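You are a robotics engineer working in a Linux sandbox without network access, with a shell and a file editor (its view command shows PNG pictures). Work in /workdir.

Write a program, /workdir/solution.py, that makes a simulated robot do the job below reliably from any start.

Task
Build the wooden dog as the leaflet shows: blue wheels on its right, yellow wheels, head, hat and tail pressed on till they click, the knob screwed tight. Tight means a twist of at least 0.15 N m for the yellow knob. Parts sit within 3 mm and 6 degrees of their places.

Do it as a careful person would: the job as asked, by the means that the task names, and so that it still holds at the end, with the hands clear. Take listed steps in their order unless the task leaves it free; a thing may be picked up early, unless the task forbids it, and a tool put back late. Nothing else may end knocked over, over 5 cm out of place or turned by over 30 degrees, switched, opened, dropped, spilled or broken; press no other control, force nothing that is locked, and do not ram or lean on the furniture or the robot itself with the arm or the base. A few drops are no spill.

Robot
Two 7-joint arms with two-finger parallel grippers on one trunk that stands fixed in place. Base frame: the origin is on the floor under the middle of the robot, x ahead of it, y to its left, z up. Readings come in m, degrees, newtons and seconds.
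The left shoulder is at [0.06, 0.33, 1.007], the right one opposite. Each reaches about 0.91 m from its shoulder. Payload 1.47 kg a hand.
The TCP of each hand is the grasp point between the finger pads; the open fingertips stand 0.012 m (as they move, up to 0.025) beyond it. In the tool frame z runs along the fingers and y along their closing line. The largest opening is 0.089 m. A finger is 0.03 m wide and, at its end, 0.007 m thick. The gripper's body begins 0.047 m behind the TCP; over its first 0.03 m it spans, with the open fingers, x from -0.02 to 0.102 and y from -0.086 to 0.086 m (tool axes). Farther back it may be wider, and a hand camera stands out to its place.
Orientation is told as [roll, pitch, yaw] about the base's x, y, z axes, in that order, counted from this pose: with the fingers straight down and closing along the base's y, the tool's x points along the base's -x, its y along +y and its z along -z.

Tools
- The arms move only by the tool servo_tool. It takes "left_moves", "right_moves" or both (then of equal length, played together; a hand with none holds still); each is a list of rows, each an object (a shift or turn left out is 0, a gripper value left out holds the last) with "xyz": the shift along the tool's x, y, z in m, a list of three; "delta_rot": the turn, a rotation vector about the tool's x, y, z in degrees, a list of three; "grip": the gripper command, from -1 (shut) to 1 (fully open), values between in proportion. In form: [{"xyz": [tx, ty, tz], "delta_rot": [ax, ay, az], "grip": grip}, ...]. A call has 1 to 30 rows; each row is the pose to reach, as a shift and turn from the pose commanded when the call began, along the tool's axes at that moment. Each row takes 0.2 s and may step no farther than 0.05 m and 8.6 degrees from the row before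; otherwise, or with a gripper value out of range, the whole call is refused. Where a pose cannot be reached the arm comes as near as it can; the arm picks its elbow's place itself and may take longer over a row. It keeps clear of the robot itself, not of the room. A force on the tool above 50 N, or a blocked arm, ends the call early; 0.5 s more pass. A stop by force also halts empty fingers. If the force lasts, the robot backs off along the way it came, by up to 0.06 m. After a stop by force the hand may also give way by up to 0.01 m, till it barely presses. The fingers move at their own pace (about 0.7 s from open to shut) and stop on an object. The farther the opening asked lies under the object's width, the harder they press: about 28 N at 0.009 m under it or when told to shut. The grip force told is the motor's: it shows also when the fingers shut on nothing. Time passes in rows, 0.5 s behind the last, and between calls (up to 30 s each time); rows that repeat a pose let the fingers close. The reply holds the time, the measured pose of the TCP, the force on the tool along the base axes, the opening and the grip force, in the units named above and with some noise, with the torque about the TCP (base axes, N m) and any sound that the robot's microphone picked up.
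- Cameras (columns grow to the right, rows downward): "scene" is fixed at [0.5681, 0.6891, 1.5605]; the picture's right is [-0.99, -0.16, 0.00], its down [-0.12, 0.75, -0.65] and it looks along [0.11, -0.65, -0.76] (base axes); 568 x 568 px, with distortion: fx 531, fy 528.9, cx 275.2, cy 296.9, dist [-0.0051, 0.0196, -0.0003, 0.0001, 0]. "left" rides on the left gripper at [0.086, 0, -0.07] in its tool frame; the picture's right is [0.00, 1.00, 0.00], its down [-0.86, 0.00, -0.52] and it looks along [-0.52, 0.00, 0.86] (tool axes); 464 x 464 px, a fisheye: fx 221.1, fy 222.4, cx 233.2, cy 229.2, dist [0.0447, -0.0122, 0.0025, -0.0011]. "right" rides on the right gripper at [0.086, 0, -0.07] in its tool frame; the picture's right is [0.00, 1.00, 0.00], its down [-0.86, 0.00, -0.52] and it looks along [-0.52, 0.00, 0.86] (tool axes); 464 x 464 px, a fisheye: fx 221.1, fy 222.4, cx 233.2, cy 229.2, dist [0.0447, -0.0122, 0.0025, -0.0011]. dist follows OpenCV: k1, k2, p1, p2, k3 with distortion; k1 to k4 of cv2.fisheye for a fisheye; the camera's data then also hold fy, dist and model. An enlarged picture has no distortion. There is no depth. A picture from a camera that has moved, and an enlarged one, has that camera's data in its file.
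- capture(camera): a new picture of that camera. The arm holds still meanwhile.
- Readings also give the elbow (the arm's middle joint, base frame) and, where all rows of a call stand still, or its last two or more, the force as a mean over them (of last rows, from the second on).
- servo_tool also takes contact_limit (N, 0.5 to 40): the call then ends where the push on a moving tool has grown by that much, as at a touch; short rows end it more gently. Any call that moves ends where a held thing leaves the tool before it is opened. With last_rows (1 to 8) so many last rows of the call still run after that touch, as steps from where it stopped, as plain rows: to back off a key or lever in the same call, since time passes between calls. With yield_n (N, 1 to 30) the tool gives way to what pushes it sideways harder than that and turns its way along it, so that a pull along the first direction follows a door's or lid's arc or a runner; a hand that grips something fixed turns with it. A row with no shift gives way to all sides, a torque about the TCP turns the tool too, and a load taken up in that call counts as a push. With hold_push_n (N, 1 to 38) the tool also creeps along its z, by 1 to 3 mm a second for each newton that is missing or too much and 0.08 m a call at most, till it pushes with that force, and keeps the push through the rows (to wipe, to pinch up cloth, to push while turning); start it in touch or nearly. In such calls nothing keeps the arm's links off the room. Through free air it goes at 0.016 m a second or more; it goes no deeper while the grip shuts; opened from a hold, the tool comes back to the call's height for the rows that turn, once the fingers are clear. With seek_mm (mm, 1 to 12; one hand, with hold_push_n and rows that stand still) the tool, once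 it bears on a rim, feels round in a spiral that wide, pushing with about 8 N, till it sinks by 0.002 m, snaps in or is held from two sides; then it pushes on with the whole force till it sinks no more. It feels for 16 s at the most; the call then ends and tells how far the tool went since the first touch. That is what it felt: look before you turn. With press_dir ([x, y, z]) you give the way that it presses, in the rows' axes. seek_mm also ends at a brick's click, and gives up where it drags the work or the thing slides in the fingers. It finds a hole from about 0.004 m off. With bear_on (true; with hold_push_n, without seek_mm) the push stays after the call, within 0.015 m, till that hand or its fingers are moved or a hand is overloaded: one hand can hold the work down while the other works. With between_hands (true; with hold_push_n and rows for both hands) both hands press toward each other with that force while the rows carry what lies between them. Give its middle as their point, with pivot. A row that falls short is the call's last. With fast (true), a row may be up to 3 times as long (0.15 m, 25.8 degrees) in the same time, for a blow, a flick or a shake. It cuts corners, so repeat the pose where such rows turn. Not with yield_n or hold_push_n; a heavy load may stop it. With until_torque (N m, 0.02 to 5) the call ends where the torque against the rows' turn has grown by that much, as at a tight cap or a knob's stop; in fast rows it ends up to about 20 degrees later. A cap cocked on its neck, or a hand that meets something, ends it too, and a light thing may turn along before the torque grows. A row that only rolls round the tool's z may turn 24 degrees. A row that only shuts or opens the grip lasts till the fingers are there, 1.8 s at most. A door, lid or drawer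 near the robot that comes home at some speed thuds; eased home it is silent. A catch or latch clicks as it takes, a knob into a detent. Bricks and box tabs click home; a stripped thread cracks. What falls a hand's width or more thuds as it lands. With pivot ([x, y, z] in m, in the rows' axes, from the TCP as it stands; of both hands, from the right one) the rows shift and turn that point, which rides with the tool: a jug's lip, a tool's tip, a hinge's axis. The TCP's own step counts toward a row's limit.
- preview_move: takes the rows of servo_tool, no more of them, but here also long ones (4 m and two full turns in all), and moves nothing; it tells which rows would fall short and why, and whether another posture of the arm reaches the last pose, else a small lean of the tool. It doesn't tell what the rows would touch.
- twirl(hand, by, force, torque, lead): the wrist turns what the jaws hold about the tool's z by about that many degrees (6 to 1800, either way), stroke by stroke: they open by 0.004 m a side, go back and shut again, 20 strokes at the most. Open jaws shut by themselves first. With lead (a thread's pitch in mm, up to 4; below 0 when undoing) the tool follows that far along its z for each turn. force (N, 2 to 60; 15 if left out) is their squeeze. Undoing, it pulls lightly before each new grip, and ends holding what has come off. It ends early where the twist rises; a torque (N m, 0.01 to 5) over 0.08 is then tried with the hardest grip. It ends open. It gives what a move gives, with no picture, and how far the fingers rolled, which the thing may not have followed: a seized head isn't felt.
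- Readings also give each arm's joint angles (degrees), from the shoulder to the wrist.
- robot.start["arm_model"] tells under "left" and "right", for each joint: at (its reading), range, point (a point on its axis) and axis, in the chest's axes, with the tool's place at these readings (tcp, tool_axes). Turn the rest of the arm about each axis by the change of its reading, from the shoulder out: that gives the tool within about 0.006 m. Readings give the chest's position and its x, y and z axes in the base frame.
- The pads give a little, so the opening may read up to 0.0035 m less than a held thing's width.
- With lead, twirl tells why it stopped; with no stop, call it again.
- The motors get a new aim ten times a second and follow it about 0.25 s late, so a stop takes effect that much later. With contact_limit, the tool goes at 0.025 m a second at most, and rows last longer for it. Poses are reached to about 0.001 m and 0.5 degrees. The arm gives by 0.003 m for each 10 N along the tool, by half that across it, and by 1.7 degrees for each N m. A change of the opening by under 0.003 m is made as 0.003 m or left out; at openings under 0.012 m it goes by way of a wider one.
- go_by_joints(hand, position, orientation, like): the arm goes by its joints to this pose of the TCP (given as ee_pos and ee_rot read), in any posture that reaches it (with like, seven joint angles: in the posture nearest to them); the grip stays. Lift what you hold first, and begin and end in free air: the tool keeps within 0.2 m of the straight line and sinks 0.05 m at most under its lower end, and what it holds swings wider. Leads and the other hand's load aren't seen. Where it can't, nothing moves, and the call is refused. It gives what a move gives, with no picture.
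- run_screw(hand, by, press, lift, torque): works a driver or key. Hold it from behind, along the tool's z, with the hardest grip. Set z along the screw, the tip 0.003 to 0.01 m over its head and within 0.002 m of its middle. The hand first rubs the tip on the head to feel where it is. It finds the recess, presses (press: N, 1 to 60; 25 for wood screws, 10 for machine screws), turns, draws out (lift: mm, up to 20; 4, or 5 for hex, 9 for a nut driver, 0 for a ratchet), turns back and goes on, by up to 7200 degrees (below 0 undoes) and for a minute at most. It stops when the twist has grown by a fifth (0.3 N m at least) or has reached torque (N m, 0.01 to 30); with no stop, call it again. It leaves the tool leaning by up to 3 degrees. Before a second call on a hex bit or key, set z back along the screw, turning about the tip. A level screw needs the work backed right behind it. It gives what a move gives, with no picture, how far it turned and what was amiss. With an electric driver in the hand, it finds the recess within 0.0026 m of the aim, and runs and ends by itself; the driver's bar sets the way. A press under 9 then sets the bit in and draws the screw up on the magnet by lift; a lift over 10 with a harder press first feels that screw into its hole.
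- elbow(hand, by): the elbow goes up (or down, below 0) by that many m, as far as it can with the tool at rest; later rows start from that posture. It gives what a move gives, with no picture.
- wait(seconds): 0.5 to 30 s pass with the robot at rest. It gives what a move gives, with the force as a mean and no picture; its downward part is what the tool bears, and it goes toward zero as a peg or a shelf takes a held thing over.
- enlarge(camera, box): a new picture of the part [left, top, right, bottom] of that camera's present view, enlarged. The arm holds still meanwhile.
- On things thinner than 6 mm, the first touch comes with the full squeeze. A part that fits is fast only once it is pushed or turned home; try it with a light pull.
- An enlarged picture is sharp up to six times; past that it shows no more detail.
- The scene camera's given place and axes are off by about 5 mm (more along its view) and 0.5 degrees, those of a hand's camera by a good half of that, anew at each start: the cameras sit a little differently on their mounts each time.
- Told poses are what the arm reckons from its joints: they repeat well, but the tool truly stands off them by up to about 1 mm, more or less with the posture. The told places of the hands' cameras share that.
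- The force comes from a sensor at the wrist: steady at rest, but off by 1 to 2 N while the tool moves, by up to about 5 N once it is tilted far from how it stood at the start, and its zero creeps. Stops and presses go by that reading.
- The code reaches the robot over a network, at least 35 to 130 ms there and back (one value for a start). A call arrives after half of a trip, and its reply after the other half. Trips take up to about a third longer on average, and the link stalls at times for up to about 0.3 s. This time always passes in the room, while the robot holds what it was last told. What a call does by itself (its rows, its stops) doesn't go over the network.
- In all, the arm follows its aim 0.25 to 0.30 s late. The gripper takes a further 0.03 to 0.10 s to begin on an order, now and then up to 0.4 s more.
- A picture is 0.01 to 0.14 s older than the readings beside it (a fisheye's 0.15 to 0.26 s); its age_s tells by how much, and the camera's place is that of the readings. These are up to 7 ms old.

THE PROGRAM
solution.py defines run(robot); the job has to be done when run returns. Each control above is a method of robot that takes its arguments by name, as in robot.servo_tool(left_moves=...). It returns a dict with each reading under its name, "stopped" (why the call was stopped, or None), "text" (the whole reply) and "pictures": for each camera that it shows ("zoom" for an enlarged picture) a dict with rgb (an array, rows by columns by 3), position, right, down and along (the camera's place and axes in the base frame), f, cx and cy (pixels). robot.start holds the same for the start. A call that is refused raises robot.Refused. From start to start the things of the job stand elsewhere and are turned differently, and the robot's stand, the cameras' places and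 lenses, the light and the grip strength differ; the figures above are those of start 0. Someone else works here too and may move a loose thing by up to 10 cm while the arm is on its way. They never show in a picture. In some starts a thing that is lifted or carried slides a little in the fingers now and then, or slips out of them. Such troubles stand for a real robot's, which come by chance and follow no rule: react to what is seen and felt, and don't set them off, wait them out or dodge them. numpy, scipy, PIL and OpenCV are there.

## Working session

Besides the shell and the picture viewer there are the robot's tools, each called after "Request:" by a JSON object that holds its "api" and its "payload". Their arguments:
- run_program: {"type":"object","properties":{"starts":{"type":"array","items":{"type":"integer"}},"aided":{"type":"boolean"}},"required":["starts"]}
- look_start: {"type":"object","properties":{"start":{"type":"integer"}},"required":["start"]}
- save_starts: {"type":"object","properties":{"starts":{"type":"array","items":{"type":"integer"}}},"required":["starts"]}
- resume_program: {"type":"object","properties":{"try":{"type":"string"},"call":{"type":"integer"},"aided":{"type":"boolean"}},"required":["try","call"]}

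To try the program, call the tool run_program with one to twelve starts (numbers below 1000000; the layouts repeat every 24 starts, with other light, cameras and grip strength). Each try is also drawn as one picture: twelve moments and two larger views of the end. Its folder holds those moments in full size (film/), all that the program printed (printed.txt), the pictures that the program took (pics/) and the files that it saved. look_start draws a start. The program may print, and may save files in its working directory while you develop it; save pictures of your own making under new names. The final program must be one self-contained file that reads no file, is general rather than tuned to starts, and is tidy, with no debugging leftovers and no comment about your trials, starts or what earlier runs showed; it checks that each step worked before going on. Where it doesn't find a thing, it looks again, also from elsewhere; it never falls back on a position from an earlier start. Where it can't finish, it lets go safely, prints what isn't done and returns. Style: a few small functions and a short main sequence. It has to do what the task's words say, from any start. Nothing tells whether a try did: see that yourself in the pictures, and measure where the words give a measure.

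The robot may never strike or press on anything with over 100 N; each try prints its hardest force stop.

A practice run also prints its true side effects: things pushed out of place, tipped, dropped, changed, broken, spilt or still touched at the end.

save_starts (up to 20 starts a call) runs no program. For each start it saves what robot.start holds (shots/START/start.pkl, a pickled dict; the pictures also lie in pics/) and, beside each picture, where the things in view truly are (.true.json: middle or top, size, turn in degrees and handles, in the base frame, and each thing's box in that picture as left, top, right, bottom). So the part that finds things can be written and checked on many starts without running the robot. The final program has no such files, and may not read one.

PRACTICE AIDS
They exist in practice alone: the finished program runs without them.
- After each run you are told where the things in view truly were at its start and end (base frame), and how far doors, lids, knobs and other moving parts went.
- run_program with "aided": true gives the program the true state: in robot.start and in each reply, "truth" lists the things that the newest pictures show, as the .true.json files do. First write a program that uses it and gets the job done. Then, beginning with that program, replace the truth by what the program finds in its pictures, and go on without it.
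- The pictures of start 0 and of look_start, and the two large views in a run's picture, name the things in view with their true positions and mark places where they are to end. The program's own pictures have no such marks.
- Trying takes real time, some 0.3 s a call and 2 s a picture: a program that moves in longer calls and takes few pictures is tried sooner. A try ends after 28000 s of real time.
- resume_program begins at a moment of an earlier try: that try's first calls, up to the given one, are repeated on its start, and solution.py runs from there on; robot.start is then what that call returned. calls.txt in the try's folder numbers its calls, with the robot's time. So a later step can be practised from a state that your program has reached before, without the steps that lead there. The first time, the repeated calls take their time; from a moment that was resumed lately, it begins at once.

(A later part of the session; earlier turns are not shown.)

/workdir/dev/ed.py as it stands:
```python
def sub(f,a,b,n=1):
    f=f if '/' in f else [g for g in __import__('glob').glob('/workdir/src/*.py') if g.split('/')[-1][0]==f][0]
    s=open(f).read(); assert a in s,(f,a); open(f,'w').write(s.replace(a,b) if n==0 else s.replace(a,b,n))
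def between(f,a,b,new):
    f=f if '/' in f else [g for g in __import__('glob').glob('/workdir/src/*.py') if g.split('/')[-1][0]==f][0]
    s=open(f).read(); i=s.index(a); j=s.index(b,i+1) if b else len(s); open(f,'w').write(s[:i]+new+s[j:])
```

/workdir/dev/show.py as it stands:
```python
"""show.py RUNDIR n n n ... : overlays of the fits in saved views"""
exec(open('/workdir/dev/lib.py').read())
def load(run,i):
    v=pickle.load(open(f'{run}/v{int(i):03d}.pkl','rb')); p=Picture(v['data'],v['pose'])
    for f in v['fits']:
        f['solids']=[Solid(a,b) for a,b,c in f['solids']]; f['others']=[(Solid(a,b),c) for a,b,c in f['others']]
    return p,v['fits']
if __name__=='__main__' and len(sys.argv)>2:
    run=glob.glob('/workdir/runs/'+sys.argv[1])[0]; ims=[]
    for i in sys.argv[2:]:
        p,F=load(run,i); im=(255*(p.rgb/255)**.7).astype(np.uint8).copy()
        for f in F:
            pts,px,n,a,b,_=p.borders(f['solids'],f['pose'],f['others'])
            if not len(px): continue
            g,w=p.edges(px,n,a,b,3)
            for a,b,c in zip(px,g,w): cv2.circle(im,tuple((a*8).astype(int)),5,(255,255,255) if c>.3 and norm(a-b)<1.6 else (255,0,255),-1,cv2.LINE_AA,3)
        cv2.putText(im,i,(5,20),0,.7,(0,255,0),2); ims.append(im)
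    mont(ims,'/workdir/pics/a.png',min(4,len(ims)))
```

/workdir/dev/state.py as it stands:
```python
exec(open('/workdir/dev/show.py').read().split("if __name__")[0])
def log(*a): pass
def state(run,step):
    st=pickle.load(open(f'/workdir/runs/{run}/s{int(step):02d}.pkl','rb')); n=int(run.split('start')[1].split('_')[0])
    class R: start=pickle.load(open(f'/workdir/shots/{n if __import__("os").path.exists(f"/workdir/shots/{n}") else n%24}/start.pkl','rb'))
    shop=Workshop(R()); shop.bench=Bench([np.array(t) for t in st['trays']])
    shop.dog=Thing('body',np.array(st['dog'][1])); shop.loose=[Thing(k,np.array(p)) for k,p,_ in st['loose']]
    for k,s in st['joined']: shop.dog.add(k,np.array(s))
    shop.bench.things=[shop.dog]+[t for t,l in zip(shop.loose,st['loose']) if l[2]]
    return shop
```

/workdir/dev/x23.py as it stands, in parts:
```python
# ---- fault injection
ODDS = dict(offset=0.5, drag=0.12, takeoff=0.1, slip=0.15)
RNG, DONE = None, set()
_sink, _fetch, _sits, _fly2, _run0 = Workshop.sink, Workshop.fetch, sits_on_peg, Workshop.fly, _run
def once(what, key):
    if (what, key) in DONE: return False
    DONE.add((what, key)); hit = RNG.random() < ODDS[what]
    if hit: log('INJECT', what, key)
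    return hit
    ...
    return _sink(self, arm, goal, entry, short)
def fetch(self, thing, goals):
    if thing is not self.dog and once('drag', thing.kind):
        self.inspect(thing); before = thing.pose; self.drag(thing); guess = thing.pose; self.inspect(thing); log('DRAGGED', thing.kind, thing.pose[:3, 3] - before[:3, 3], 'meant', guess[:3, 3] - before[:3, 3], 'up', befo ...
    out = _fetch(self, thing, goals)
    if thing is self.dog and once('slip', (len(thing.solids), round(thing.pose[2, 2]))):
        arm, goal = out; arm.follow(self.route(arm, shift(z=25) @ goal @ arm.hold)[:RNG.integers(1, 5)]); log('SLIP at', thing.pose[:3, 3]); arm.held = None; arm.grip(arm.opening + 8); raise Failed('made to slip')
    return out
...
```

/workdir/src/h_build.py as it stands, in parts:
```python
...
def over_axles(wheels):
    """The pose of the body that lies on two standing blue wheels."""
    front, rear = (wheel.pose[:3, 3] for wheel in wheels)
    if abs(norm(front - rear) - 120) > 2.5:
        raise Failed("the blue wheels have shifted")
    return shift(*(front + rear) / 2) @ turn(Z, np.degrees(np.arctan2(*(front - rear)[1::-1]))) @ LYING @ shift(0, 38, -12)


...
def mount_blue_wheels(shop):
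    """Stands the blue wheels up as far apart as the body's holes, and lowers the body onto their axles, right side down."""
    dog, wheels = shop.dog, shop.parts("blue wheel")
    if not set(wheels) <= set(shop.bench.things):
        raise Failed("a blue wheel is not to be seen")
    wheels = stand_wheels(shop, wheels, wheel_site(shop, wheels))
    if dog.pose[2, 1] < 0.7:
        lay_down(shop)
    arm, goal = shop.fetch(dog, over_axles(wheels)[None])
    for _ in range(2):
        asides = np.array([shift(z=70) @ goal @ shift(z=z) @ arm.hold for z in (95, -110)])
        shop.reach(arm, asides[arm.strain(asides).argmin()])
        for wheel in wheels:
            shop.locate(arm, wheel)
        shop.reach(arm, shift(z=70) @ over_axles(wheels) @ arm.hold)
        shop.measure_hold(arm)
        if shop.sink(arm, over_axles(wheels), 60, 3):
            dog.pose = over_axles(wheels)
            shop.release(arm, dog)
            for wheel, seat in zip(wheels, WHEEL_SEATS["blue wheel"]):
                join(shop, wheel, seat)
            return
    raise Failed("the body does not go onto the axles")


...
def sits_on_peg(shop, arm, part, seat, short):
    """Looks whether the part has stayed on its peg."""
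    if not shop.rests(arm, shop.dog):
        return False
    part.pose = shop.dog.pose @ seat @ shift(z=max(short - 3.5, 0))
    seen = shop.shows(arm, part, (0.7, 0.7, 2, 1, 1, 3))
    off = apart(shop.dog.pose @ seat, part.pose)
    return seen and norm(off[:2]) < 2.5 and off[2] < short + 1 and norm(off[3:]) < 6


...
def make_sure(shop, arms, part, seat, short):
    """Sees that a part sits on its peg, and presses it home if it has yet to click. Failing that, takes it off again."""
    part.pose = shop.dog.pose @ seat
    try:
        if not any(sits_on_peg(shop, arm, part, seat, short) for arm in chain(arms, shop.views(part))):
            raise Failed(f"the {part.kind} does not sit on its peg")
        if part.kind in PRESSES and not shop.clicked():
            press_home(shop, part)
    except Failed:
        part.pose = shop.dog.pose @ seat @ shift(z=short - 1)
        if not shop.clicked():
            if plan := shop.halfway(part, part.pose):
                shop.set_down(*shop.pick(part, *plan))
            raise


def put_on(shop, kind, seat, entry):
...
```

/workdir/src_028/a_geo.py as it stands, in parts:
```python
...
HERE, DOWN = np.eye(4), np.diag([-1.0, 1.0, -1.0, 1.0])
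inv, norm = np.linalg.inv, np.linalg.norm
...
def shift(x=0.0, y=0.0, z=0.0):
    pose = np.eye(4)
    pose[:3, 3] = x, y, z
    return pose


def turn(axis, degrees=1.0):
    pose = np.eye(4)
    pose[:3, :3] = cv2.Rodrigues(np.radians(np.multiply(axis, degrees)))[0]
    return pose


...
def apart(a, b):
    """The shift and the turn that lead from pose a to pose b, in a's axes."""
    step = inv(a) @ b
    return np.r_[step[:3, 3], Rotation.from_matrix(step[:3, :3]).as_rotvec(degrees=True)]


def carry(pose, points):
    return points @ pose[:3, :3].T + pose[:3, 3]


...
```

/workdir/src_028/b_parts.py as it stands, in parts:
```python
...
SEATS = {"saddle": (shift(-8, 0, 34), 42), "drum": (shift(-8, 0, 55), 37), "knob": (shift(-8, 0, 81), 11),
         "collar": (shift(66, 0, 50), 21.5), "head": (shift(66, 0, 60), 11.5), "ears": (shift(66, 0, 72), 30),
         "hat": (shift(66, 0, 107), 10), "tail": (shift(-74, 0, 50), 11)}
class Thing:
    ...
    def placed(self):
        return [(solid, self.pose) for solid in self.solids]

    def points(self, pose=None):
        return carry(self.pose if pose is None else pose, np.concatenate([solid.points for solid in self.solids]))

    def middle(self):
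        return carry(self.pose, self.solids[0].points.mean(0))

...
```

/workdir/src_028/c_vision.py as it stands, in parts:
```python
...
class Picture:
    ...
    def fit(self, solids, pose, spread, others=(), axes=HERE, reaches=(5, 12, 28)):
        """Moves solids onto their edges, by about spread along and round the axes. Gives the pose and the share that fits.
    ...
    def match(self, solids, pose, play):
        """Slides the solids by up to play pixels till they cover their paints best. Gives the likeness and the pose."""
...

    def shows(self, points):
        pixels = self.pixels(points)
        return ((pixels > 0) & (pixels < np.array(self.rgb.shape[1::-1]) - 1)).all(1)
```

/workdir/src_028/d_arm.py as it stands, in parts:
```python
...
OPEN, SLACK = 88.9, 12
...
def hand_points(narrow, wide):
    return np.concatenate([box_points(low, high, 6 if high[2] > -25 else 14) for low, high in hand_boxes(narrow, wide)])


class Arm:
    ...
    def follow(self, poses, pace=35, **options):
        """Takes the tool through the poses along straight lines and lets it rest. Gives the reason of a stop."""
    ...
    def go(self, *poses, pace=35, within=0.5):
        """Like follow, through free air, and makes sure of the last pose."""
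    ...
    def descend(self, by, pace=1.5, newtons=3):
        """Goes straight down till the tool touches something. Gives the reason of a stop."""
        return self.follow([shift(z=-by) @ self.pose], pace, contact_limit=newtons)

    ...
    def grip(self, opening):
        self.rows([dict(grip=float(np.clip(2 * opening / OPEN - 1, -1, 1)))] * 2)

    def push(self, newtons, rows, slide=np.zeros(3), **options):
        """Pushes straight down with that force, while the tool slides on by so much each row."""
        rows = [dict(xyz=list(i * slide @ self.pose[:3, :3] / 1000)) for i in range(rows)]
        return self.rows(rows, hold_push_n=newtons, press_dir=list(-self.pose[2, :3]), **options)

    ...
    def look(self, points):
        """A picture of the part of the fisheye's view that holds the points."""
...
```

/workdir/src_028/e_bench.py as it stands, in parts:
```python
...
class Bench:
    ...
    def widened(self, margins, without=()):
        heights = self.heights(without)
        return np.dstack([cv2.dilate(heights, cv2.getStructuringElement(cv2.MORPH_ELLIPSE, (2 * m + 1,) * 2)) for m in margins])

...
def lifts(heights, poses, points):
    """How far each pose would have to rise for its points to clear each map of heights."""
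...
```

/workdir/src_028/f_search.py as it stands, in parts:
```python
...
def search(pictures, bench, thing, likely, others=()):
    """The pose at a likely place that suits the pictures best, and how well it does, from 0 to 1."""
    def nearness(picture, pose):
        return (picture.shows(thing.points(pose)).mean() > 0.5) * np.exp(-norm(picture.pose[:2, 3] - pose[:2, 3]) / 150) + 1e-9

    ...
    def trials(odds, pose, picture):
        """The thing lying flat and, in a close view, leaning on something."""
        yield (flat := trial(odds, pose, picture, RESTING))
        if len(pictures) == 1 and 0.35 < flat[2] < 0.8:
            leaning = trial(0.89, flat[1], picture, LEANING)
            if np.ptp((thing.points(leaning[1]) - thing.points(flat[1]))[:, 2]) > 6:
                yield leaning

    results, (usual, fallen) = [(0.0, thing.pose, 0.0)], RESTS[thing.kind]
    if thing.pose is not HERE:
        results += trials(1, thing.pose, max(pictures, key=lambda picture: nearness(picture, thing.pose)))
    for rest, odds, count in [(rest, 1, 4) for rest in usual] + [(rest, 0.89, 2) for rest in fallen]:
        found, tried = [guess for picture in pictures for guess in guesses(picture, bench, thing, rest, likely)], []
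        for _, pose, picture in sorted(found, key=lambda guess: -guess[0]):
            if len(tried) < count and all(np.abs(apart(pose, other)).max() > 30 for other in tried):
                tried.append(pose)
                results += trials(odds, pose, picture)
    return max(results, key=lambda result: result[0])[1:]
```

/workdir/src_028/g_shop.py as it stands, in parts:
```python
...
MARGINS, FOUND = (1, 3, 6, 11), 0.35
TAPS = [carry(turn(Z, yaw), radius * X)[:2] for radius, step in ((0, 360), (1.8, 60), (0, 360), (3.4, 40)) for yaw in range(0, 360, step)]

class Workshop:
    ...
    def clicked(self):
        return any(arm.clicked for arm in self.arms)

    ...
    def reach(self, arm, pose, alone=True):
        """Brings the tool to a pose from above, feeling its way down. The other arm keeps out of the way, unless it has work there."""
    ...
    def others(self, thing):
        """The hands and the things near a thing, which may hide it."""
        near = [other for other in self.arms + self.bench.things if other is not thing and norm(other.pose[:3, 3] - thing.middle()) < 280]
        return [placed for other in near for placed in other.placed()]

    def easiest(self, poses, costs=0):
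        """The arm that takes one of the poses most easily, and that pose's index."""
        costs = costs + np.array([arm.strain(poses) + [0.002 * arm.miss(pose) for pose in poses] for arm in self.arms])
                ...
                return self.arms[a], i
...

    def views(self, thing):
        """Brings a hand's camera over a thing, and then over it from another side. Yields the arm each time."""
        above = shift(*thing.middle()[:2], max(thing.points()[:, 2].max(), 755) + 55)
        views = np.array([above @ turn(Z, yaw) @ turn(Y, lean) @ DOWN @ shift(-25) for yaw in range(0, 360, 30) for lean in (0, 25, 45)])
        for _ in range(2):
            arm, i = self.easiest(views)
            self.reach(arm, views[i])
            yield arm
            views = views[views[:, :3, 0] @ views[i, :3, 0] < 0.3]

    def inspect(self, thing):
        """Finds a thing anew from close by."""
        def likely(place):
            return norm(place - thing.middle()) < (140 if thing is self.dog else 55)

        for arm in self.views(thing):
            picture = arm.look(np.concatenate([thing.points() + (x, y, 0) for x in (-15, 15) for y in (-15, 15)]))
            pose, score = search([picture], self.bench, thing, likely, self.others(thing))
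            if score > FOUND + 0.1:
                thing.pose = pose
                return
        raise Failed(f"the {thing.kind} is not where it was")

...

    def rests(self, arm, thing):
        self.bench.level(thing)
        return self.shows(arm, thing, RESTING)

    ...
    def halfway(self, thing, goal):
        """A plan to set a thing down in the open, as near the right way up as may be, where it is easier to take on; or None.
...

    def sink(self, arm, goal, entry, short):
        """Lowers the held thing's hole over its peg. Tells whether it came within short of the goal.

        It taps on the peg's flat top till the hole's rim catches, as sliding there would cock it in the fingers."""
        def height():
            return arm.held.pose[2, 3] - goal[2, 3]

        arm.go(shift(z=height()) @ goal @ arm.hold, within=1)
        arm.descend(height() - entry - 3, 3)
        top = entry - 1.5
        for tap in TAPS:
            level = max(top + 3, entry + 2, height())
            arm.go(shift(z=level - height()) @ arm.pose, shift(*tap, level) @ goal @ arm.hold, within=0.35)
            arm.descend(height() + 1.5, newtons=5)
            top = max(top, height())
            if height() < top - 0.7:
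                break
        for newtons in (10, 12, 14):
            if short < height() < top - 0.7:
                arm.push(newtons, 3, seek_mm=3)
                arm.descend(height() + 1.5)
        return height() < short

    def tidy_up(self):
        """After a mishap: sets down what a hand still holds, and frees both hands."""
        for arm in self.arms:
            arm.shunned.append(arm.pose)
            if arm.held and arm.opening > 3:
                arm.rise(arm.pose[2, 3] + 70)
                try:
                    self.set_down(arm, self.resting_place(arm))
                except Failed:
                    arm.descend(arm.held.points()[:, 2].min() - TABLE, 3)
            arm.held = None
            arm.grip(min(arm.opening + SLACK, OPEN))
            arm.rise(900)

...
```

```bash
cd /workdir; cat > /tmp/e.py <<'EOF'
import sys; sys.path.insert(0,'/workdir/dev')
from ed import *
between('g','    def views(self, thing):','    def inspect','''    def views(self, thing):
        """Brings a hand's camera over a thing, and then over it from another side. Yields the arm each time."""
        above = shift(*thing.middle()[:2], max(thing.points()[:, 2].max(), 755) + 55)
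        views = np.array([above @ turn(Z, yaw) @ turn(Y, lean) @ DOWN @ shift(-25) for yaw in range(0, 360, 30) for lean in (0, 25, 45)])
        rises = np.maximum(lifts(self.bench.widened([14]), views, hand_points(0, OPEN))[:, 0] + 8, 0)
        views[:, 2, 3] += rises
        for _ in range(2):
            arm, i = self.easiest(views, rises / 50)
            self.reach(arm, views[i])
            arm.grip(max(arm.opening, 60))
            yield arm
            rises[views[:, :3, 0] @ views[i, :3, 0] > 0.3] = np.inf

''')
between('g','    def shows(self','    def rests','''    def shows(self, arm, thing, *spreads, axes=HERE, enough=0.42):
        """Fits a thing to a new picture, with ever wider spreads till it fits well. Tells whether it did."""
        picture, best = arm.look(thing.points()), (0, None)
        for spread in spreads:
            pose, share = picture.fit(thing.solids, thing.pose, spread, self.others(thing), axes)
            best = (share, pose) if share > best[0] + 0.12 else best
            if best[0] > 0.65:
                break
        if best[0] > enough:
            thing.pose = best[1]
        return best[0] > enough

''')
between('g','    def sink(self','    def tidy_up','''    def sink(self, arm, goal, entry, short, taps=TAPS):
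        """Lowers the held thing's hole over its peg. Tells whether it came within short of the goal.

        It taps on the peg's flat top till the hole's rim catches, as sliding there would cock it in the fingers."""
        def height():
            return arm.held.pose[2, 3] - goal[2, 3]

        arm.go(shift(z=height()) @ goal @ arm.hold, within=1)
        arm.descend(height() - entry - 3, 3)
        top = entry - 1.5
        for tap in taps:
            level = max(top + 3, entry + 2, height())
            arm.go(shift(z=level - height()) @ arm.pose, shift(*tap, level) @ goal @ arm.hold, within=0.35)
            arm.descend(height() + 1.5, newtons=5)
            top = max(top, height())
            if height() < top - 0.7:
                break
        for newtons in (10, 12, 14):
            if short < height() < top - 0.7:
                arm.push(newtons, 3, seek_mm=3)
                if height() > short:
                    arm.follow([shift(*tap, height()) @ goal @ arm.hold], 1)
                arm.descend(height() + 1.5)
        return height() < short

''')
sub('g','TAPS = [carry(turn(Z, yaw), radius * X)[:2] for radius, step in ((0, 360), (1.8, 60), (0, 360), (3.4, 40)) for yaw in range(0, 360, step)]',
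 'TAPS = np.array([carry(turn(Z, yaw), r * X)[:2] for r, step in ((0, 360), (1.8, 60), (0, 360), (3.4, 40)) for yaw in range(0, 360, step)])')
sub('h','shop.sink(arm, over_axles(wheels), 60, 3)','shop.sink(arm, over_axles(wheels), 50, 3, TAPS / 2)')
sub('h','seen = shop.shows(arm, part, (0.7, 0.7, 2, 1, 1, 3))','seen = shop.shows(arm, part, (0.7, 0.7, 2, 1, 1, 3), enough=0.6)')
sub('h','return seen and norm(off[:2]) < 2.5 and off[2] < short + 1 and norm(off[3:]) < 6','return seen and norm(off[:2]) < 2.5 and -2.5 < off[2] < short + 1 and norm(off[3:]) < 6')
sub('h','''        part.pose = shop.dog.pose @ seat @ shift(z=short - 1)
        if not shop.clicked():
            if plan := shop.halfway(part, part.pose):
''','''        if not shop.clicked():
            part.pose = shop.dog.pose @ seat @ shift(z=short - 2)
            with suppress(Failed):
                shop.inspect(part)
            if plan := shop.halfway(part, shop.dog.pose @ seat):
''')
sub('f','''        results += trials(1, thing.pose, max(pictures, key=lambda picture: nearness(picture, thing.pose)))
''','''        picture = max(pictures, key=lambda picture: nearness(picture, thing.pose))
        results += chain(trials(1, thing.pose, picture), trials(0.95, picture.match(thing.solids, thing.pose, 90)[1], picture))
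''')
EOF
python /tmp/e.py; cat > /tmp/t.py <<'EOF'
exec(open('/workdir/dev/state.py').read())
shop=state('028_start65',12); dog=shop.dog
shop=state('028_start65',11); shop.dog.pose=dog.pose; dog=shop.dog
ears=[t for t in shop.loose if t.kind=='ears'][0]
for v in (77,78,80):
    p,F=load('/workdir/runs/028_start65',v); ears.pose=dog.pose@SEATS['ears'][0]@shift(z=1.5)
    oth=[o for o in F[0]['others'] if o[0].paint=='hand']+dog.placed()
    pose,score=search([p],shop.bench,ears,lambda place:norm(place-ears.middle())<55,oth); print(v,score,apart(dog.pose@SEATS['ears'][0],pose).round(1))
EOF
python /tmp/t.py
```

```text
77 0.32454552100286566 [22.9  2.6  2.1  0.3 -0.2 -4.9]
78 0.3447659697636959 [22.7  2.6  2.   0.8 -0.5 -5.5]
80 0.46154653261451034 [16.4  0.4  1.1 -0.1  0.   0.7]
```

```bash
cd /workdir; cat > /tmp/e.py <<'EOF'
import sys; sys.path.insert(0,'/workdir/dev')
from ed import *
sub('f','''        results += chain(trials(1, thing.pose, picture), trials(0.95, picture.match(thing.solids, thing.pose, 90)[1], picture))
''','''        results += trials(1, thing.pose, picture)
        if len(pictures) == 1:
            results += trials(0.95, picture.match(thing.solids, thing.pose, 90)[1], picture)
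''')
between('/workdir/dev/x23.py','def sink(','def fetch','''def sink(self, arm, goal, *a):
    kind = arm.held.kind
    if kind == 'ears' and once('beside', kind): goal = shift(*self.dog.pose[:3, 0] * RNG.choice((-17, 17))) @ goal
    elif kind == 'body' and once('shoulder', kind): goal = shift(*carry(turn(Z, RNG.uniform(0, 360)), X * 1.0)) @ goal
    elif once('offset', (kind, id(arm.held) % 997)): goal = shift(*carry(turn(Z, RNG.uniform(0, 360)), X * 2.3)) @ goal
    return _sink(self, arm, goal, *a)
''')
sub('/workdir/dev/x23.py','ODDS = dict(offset=0.5, drag=0.12, takeoff=0.1, slip=0.15)','ODDS = dict(offset=0.25, drag=0.06, takeoff=0.12, slip=0.1, beside=0.35, shoulder=0.8)')
EOF
python /tmp/e.py; N=9 python dev/dry.py 3; python dev/mk.py trace x23; python -c "import ast;ast.parse(open('solution.py').read())"; rm -rf src_029; cp -r src src_029
```

```text
3 sadd:R1.9 drum:R0.3 knob:R0.7 brace:L/45,dn,b105,nose-75 coll:R0.8 head:R0.5 ears:R2.0/30,30 hat:R0.7 tail:L0.7 21s
```

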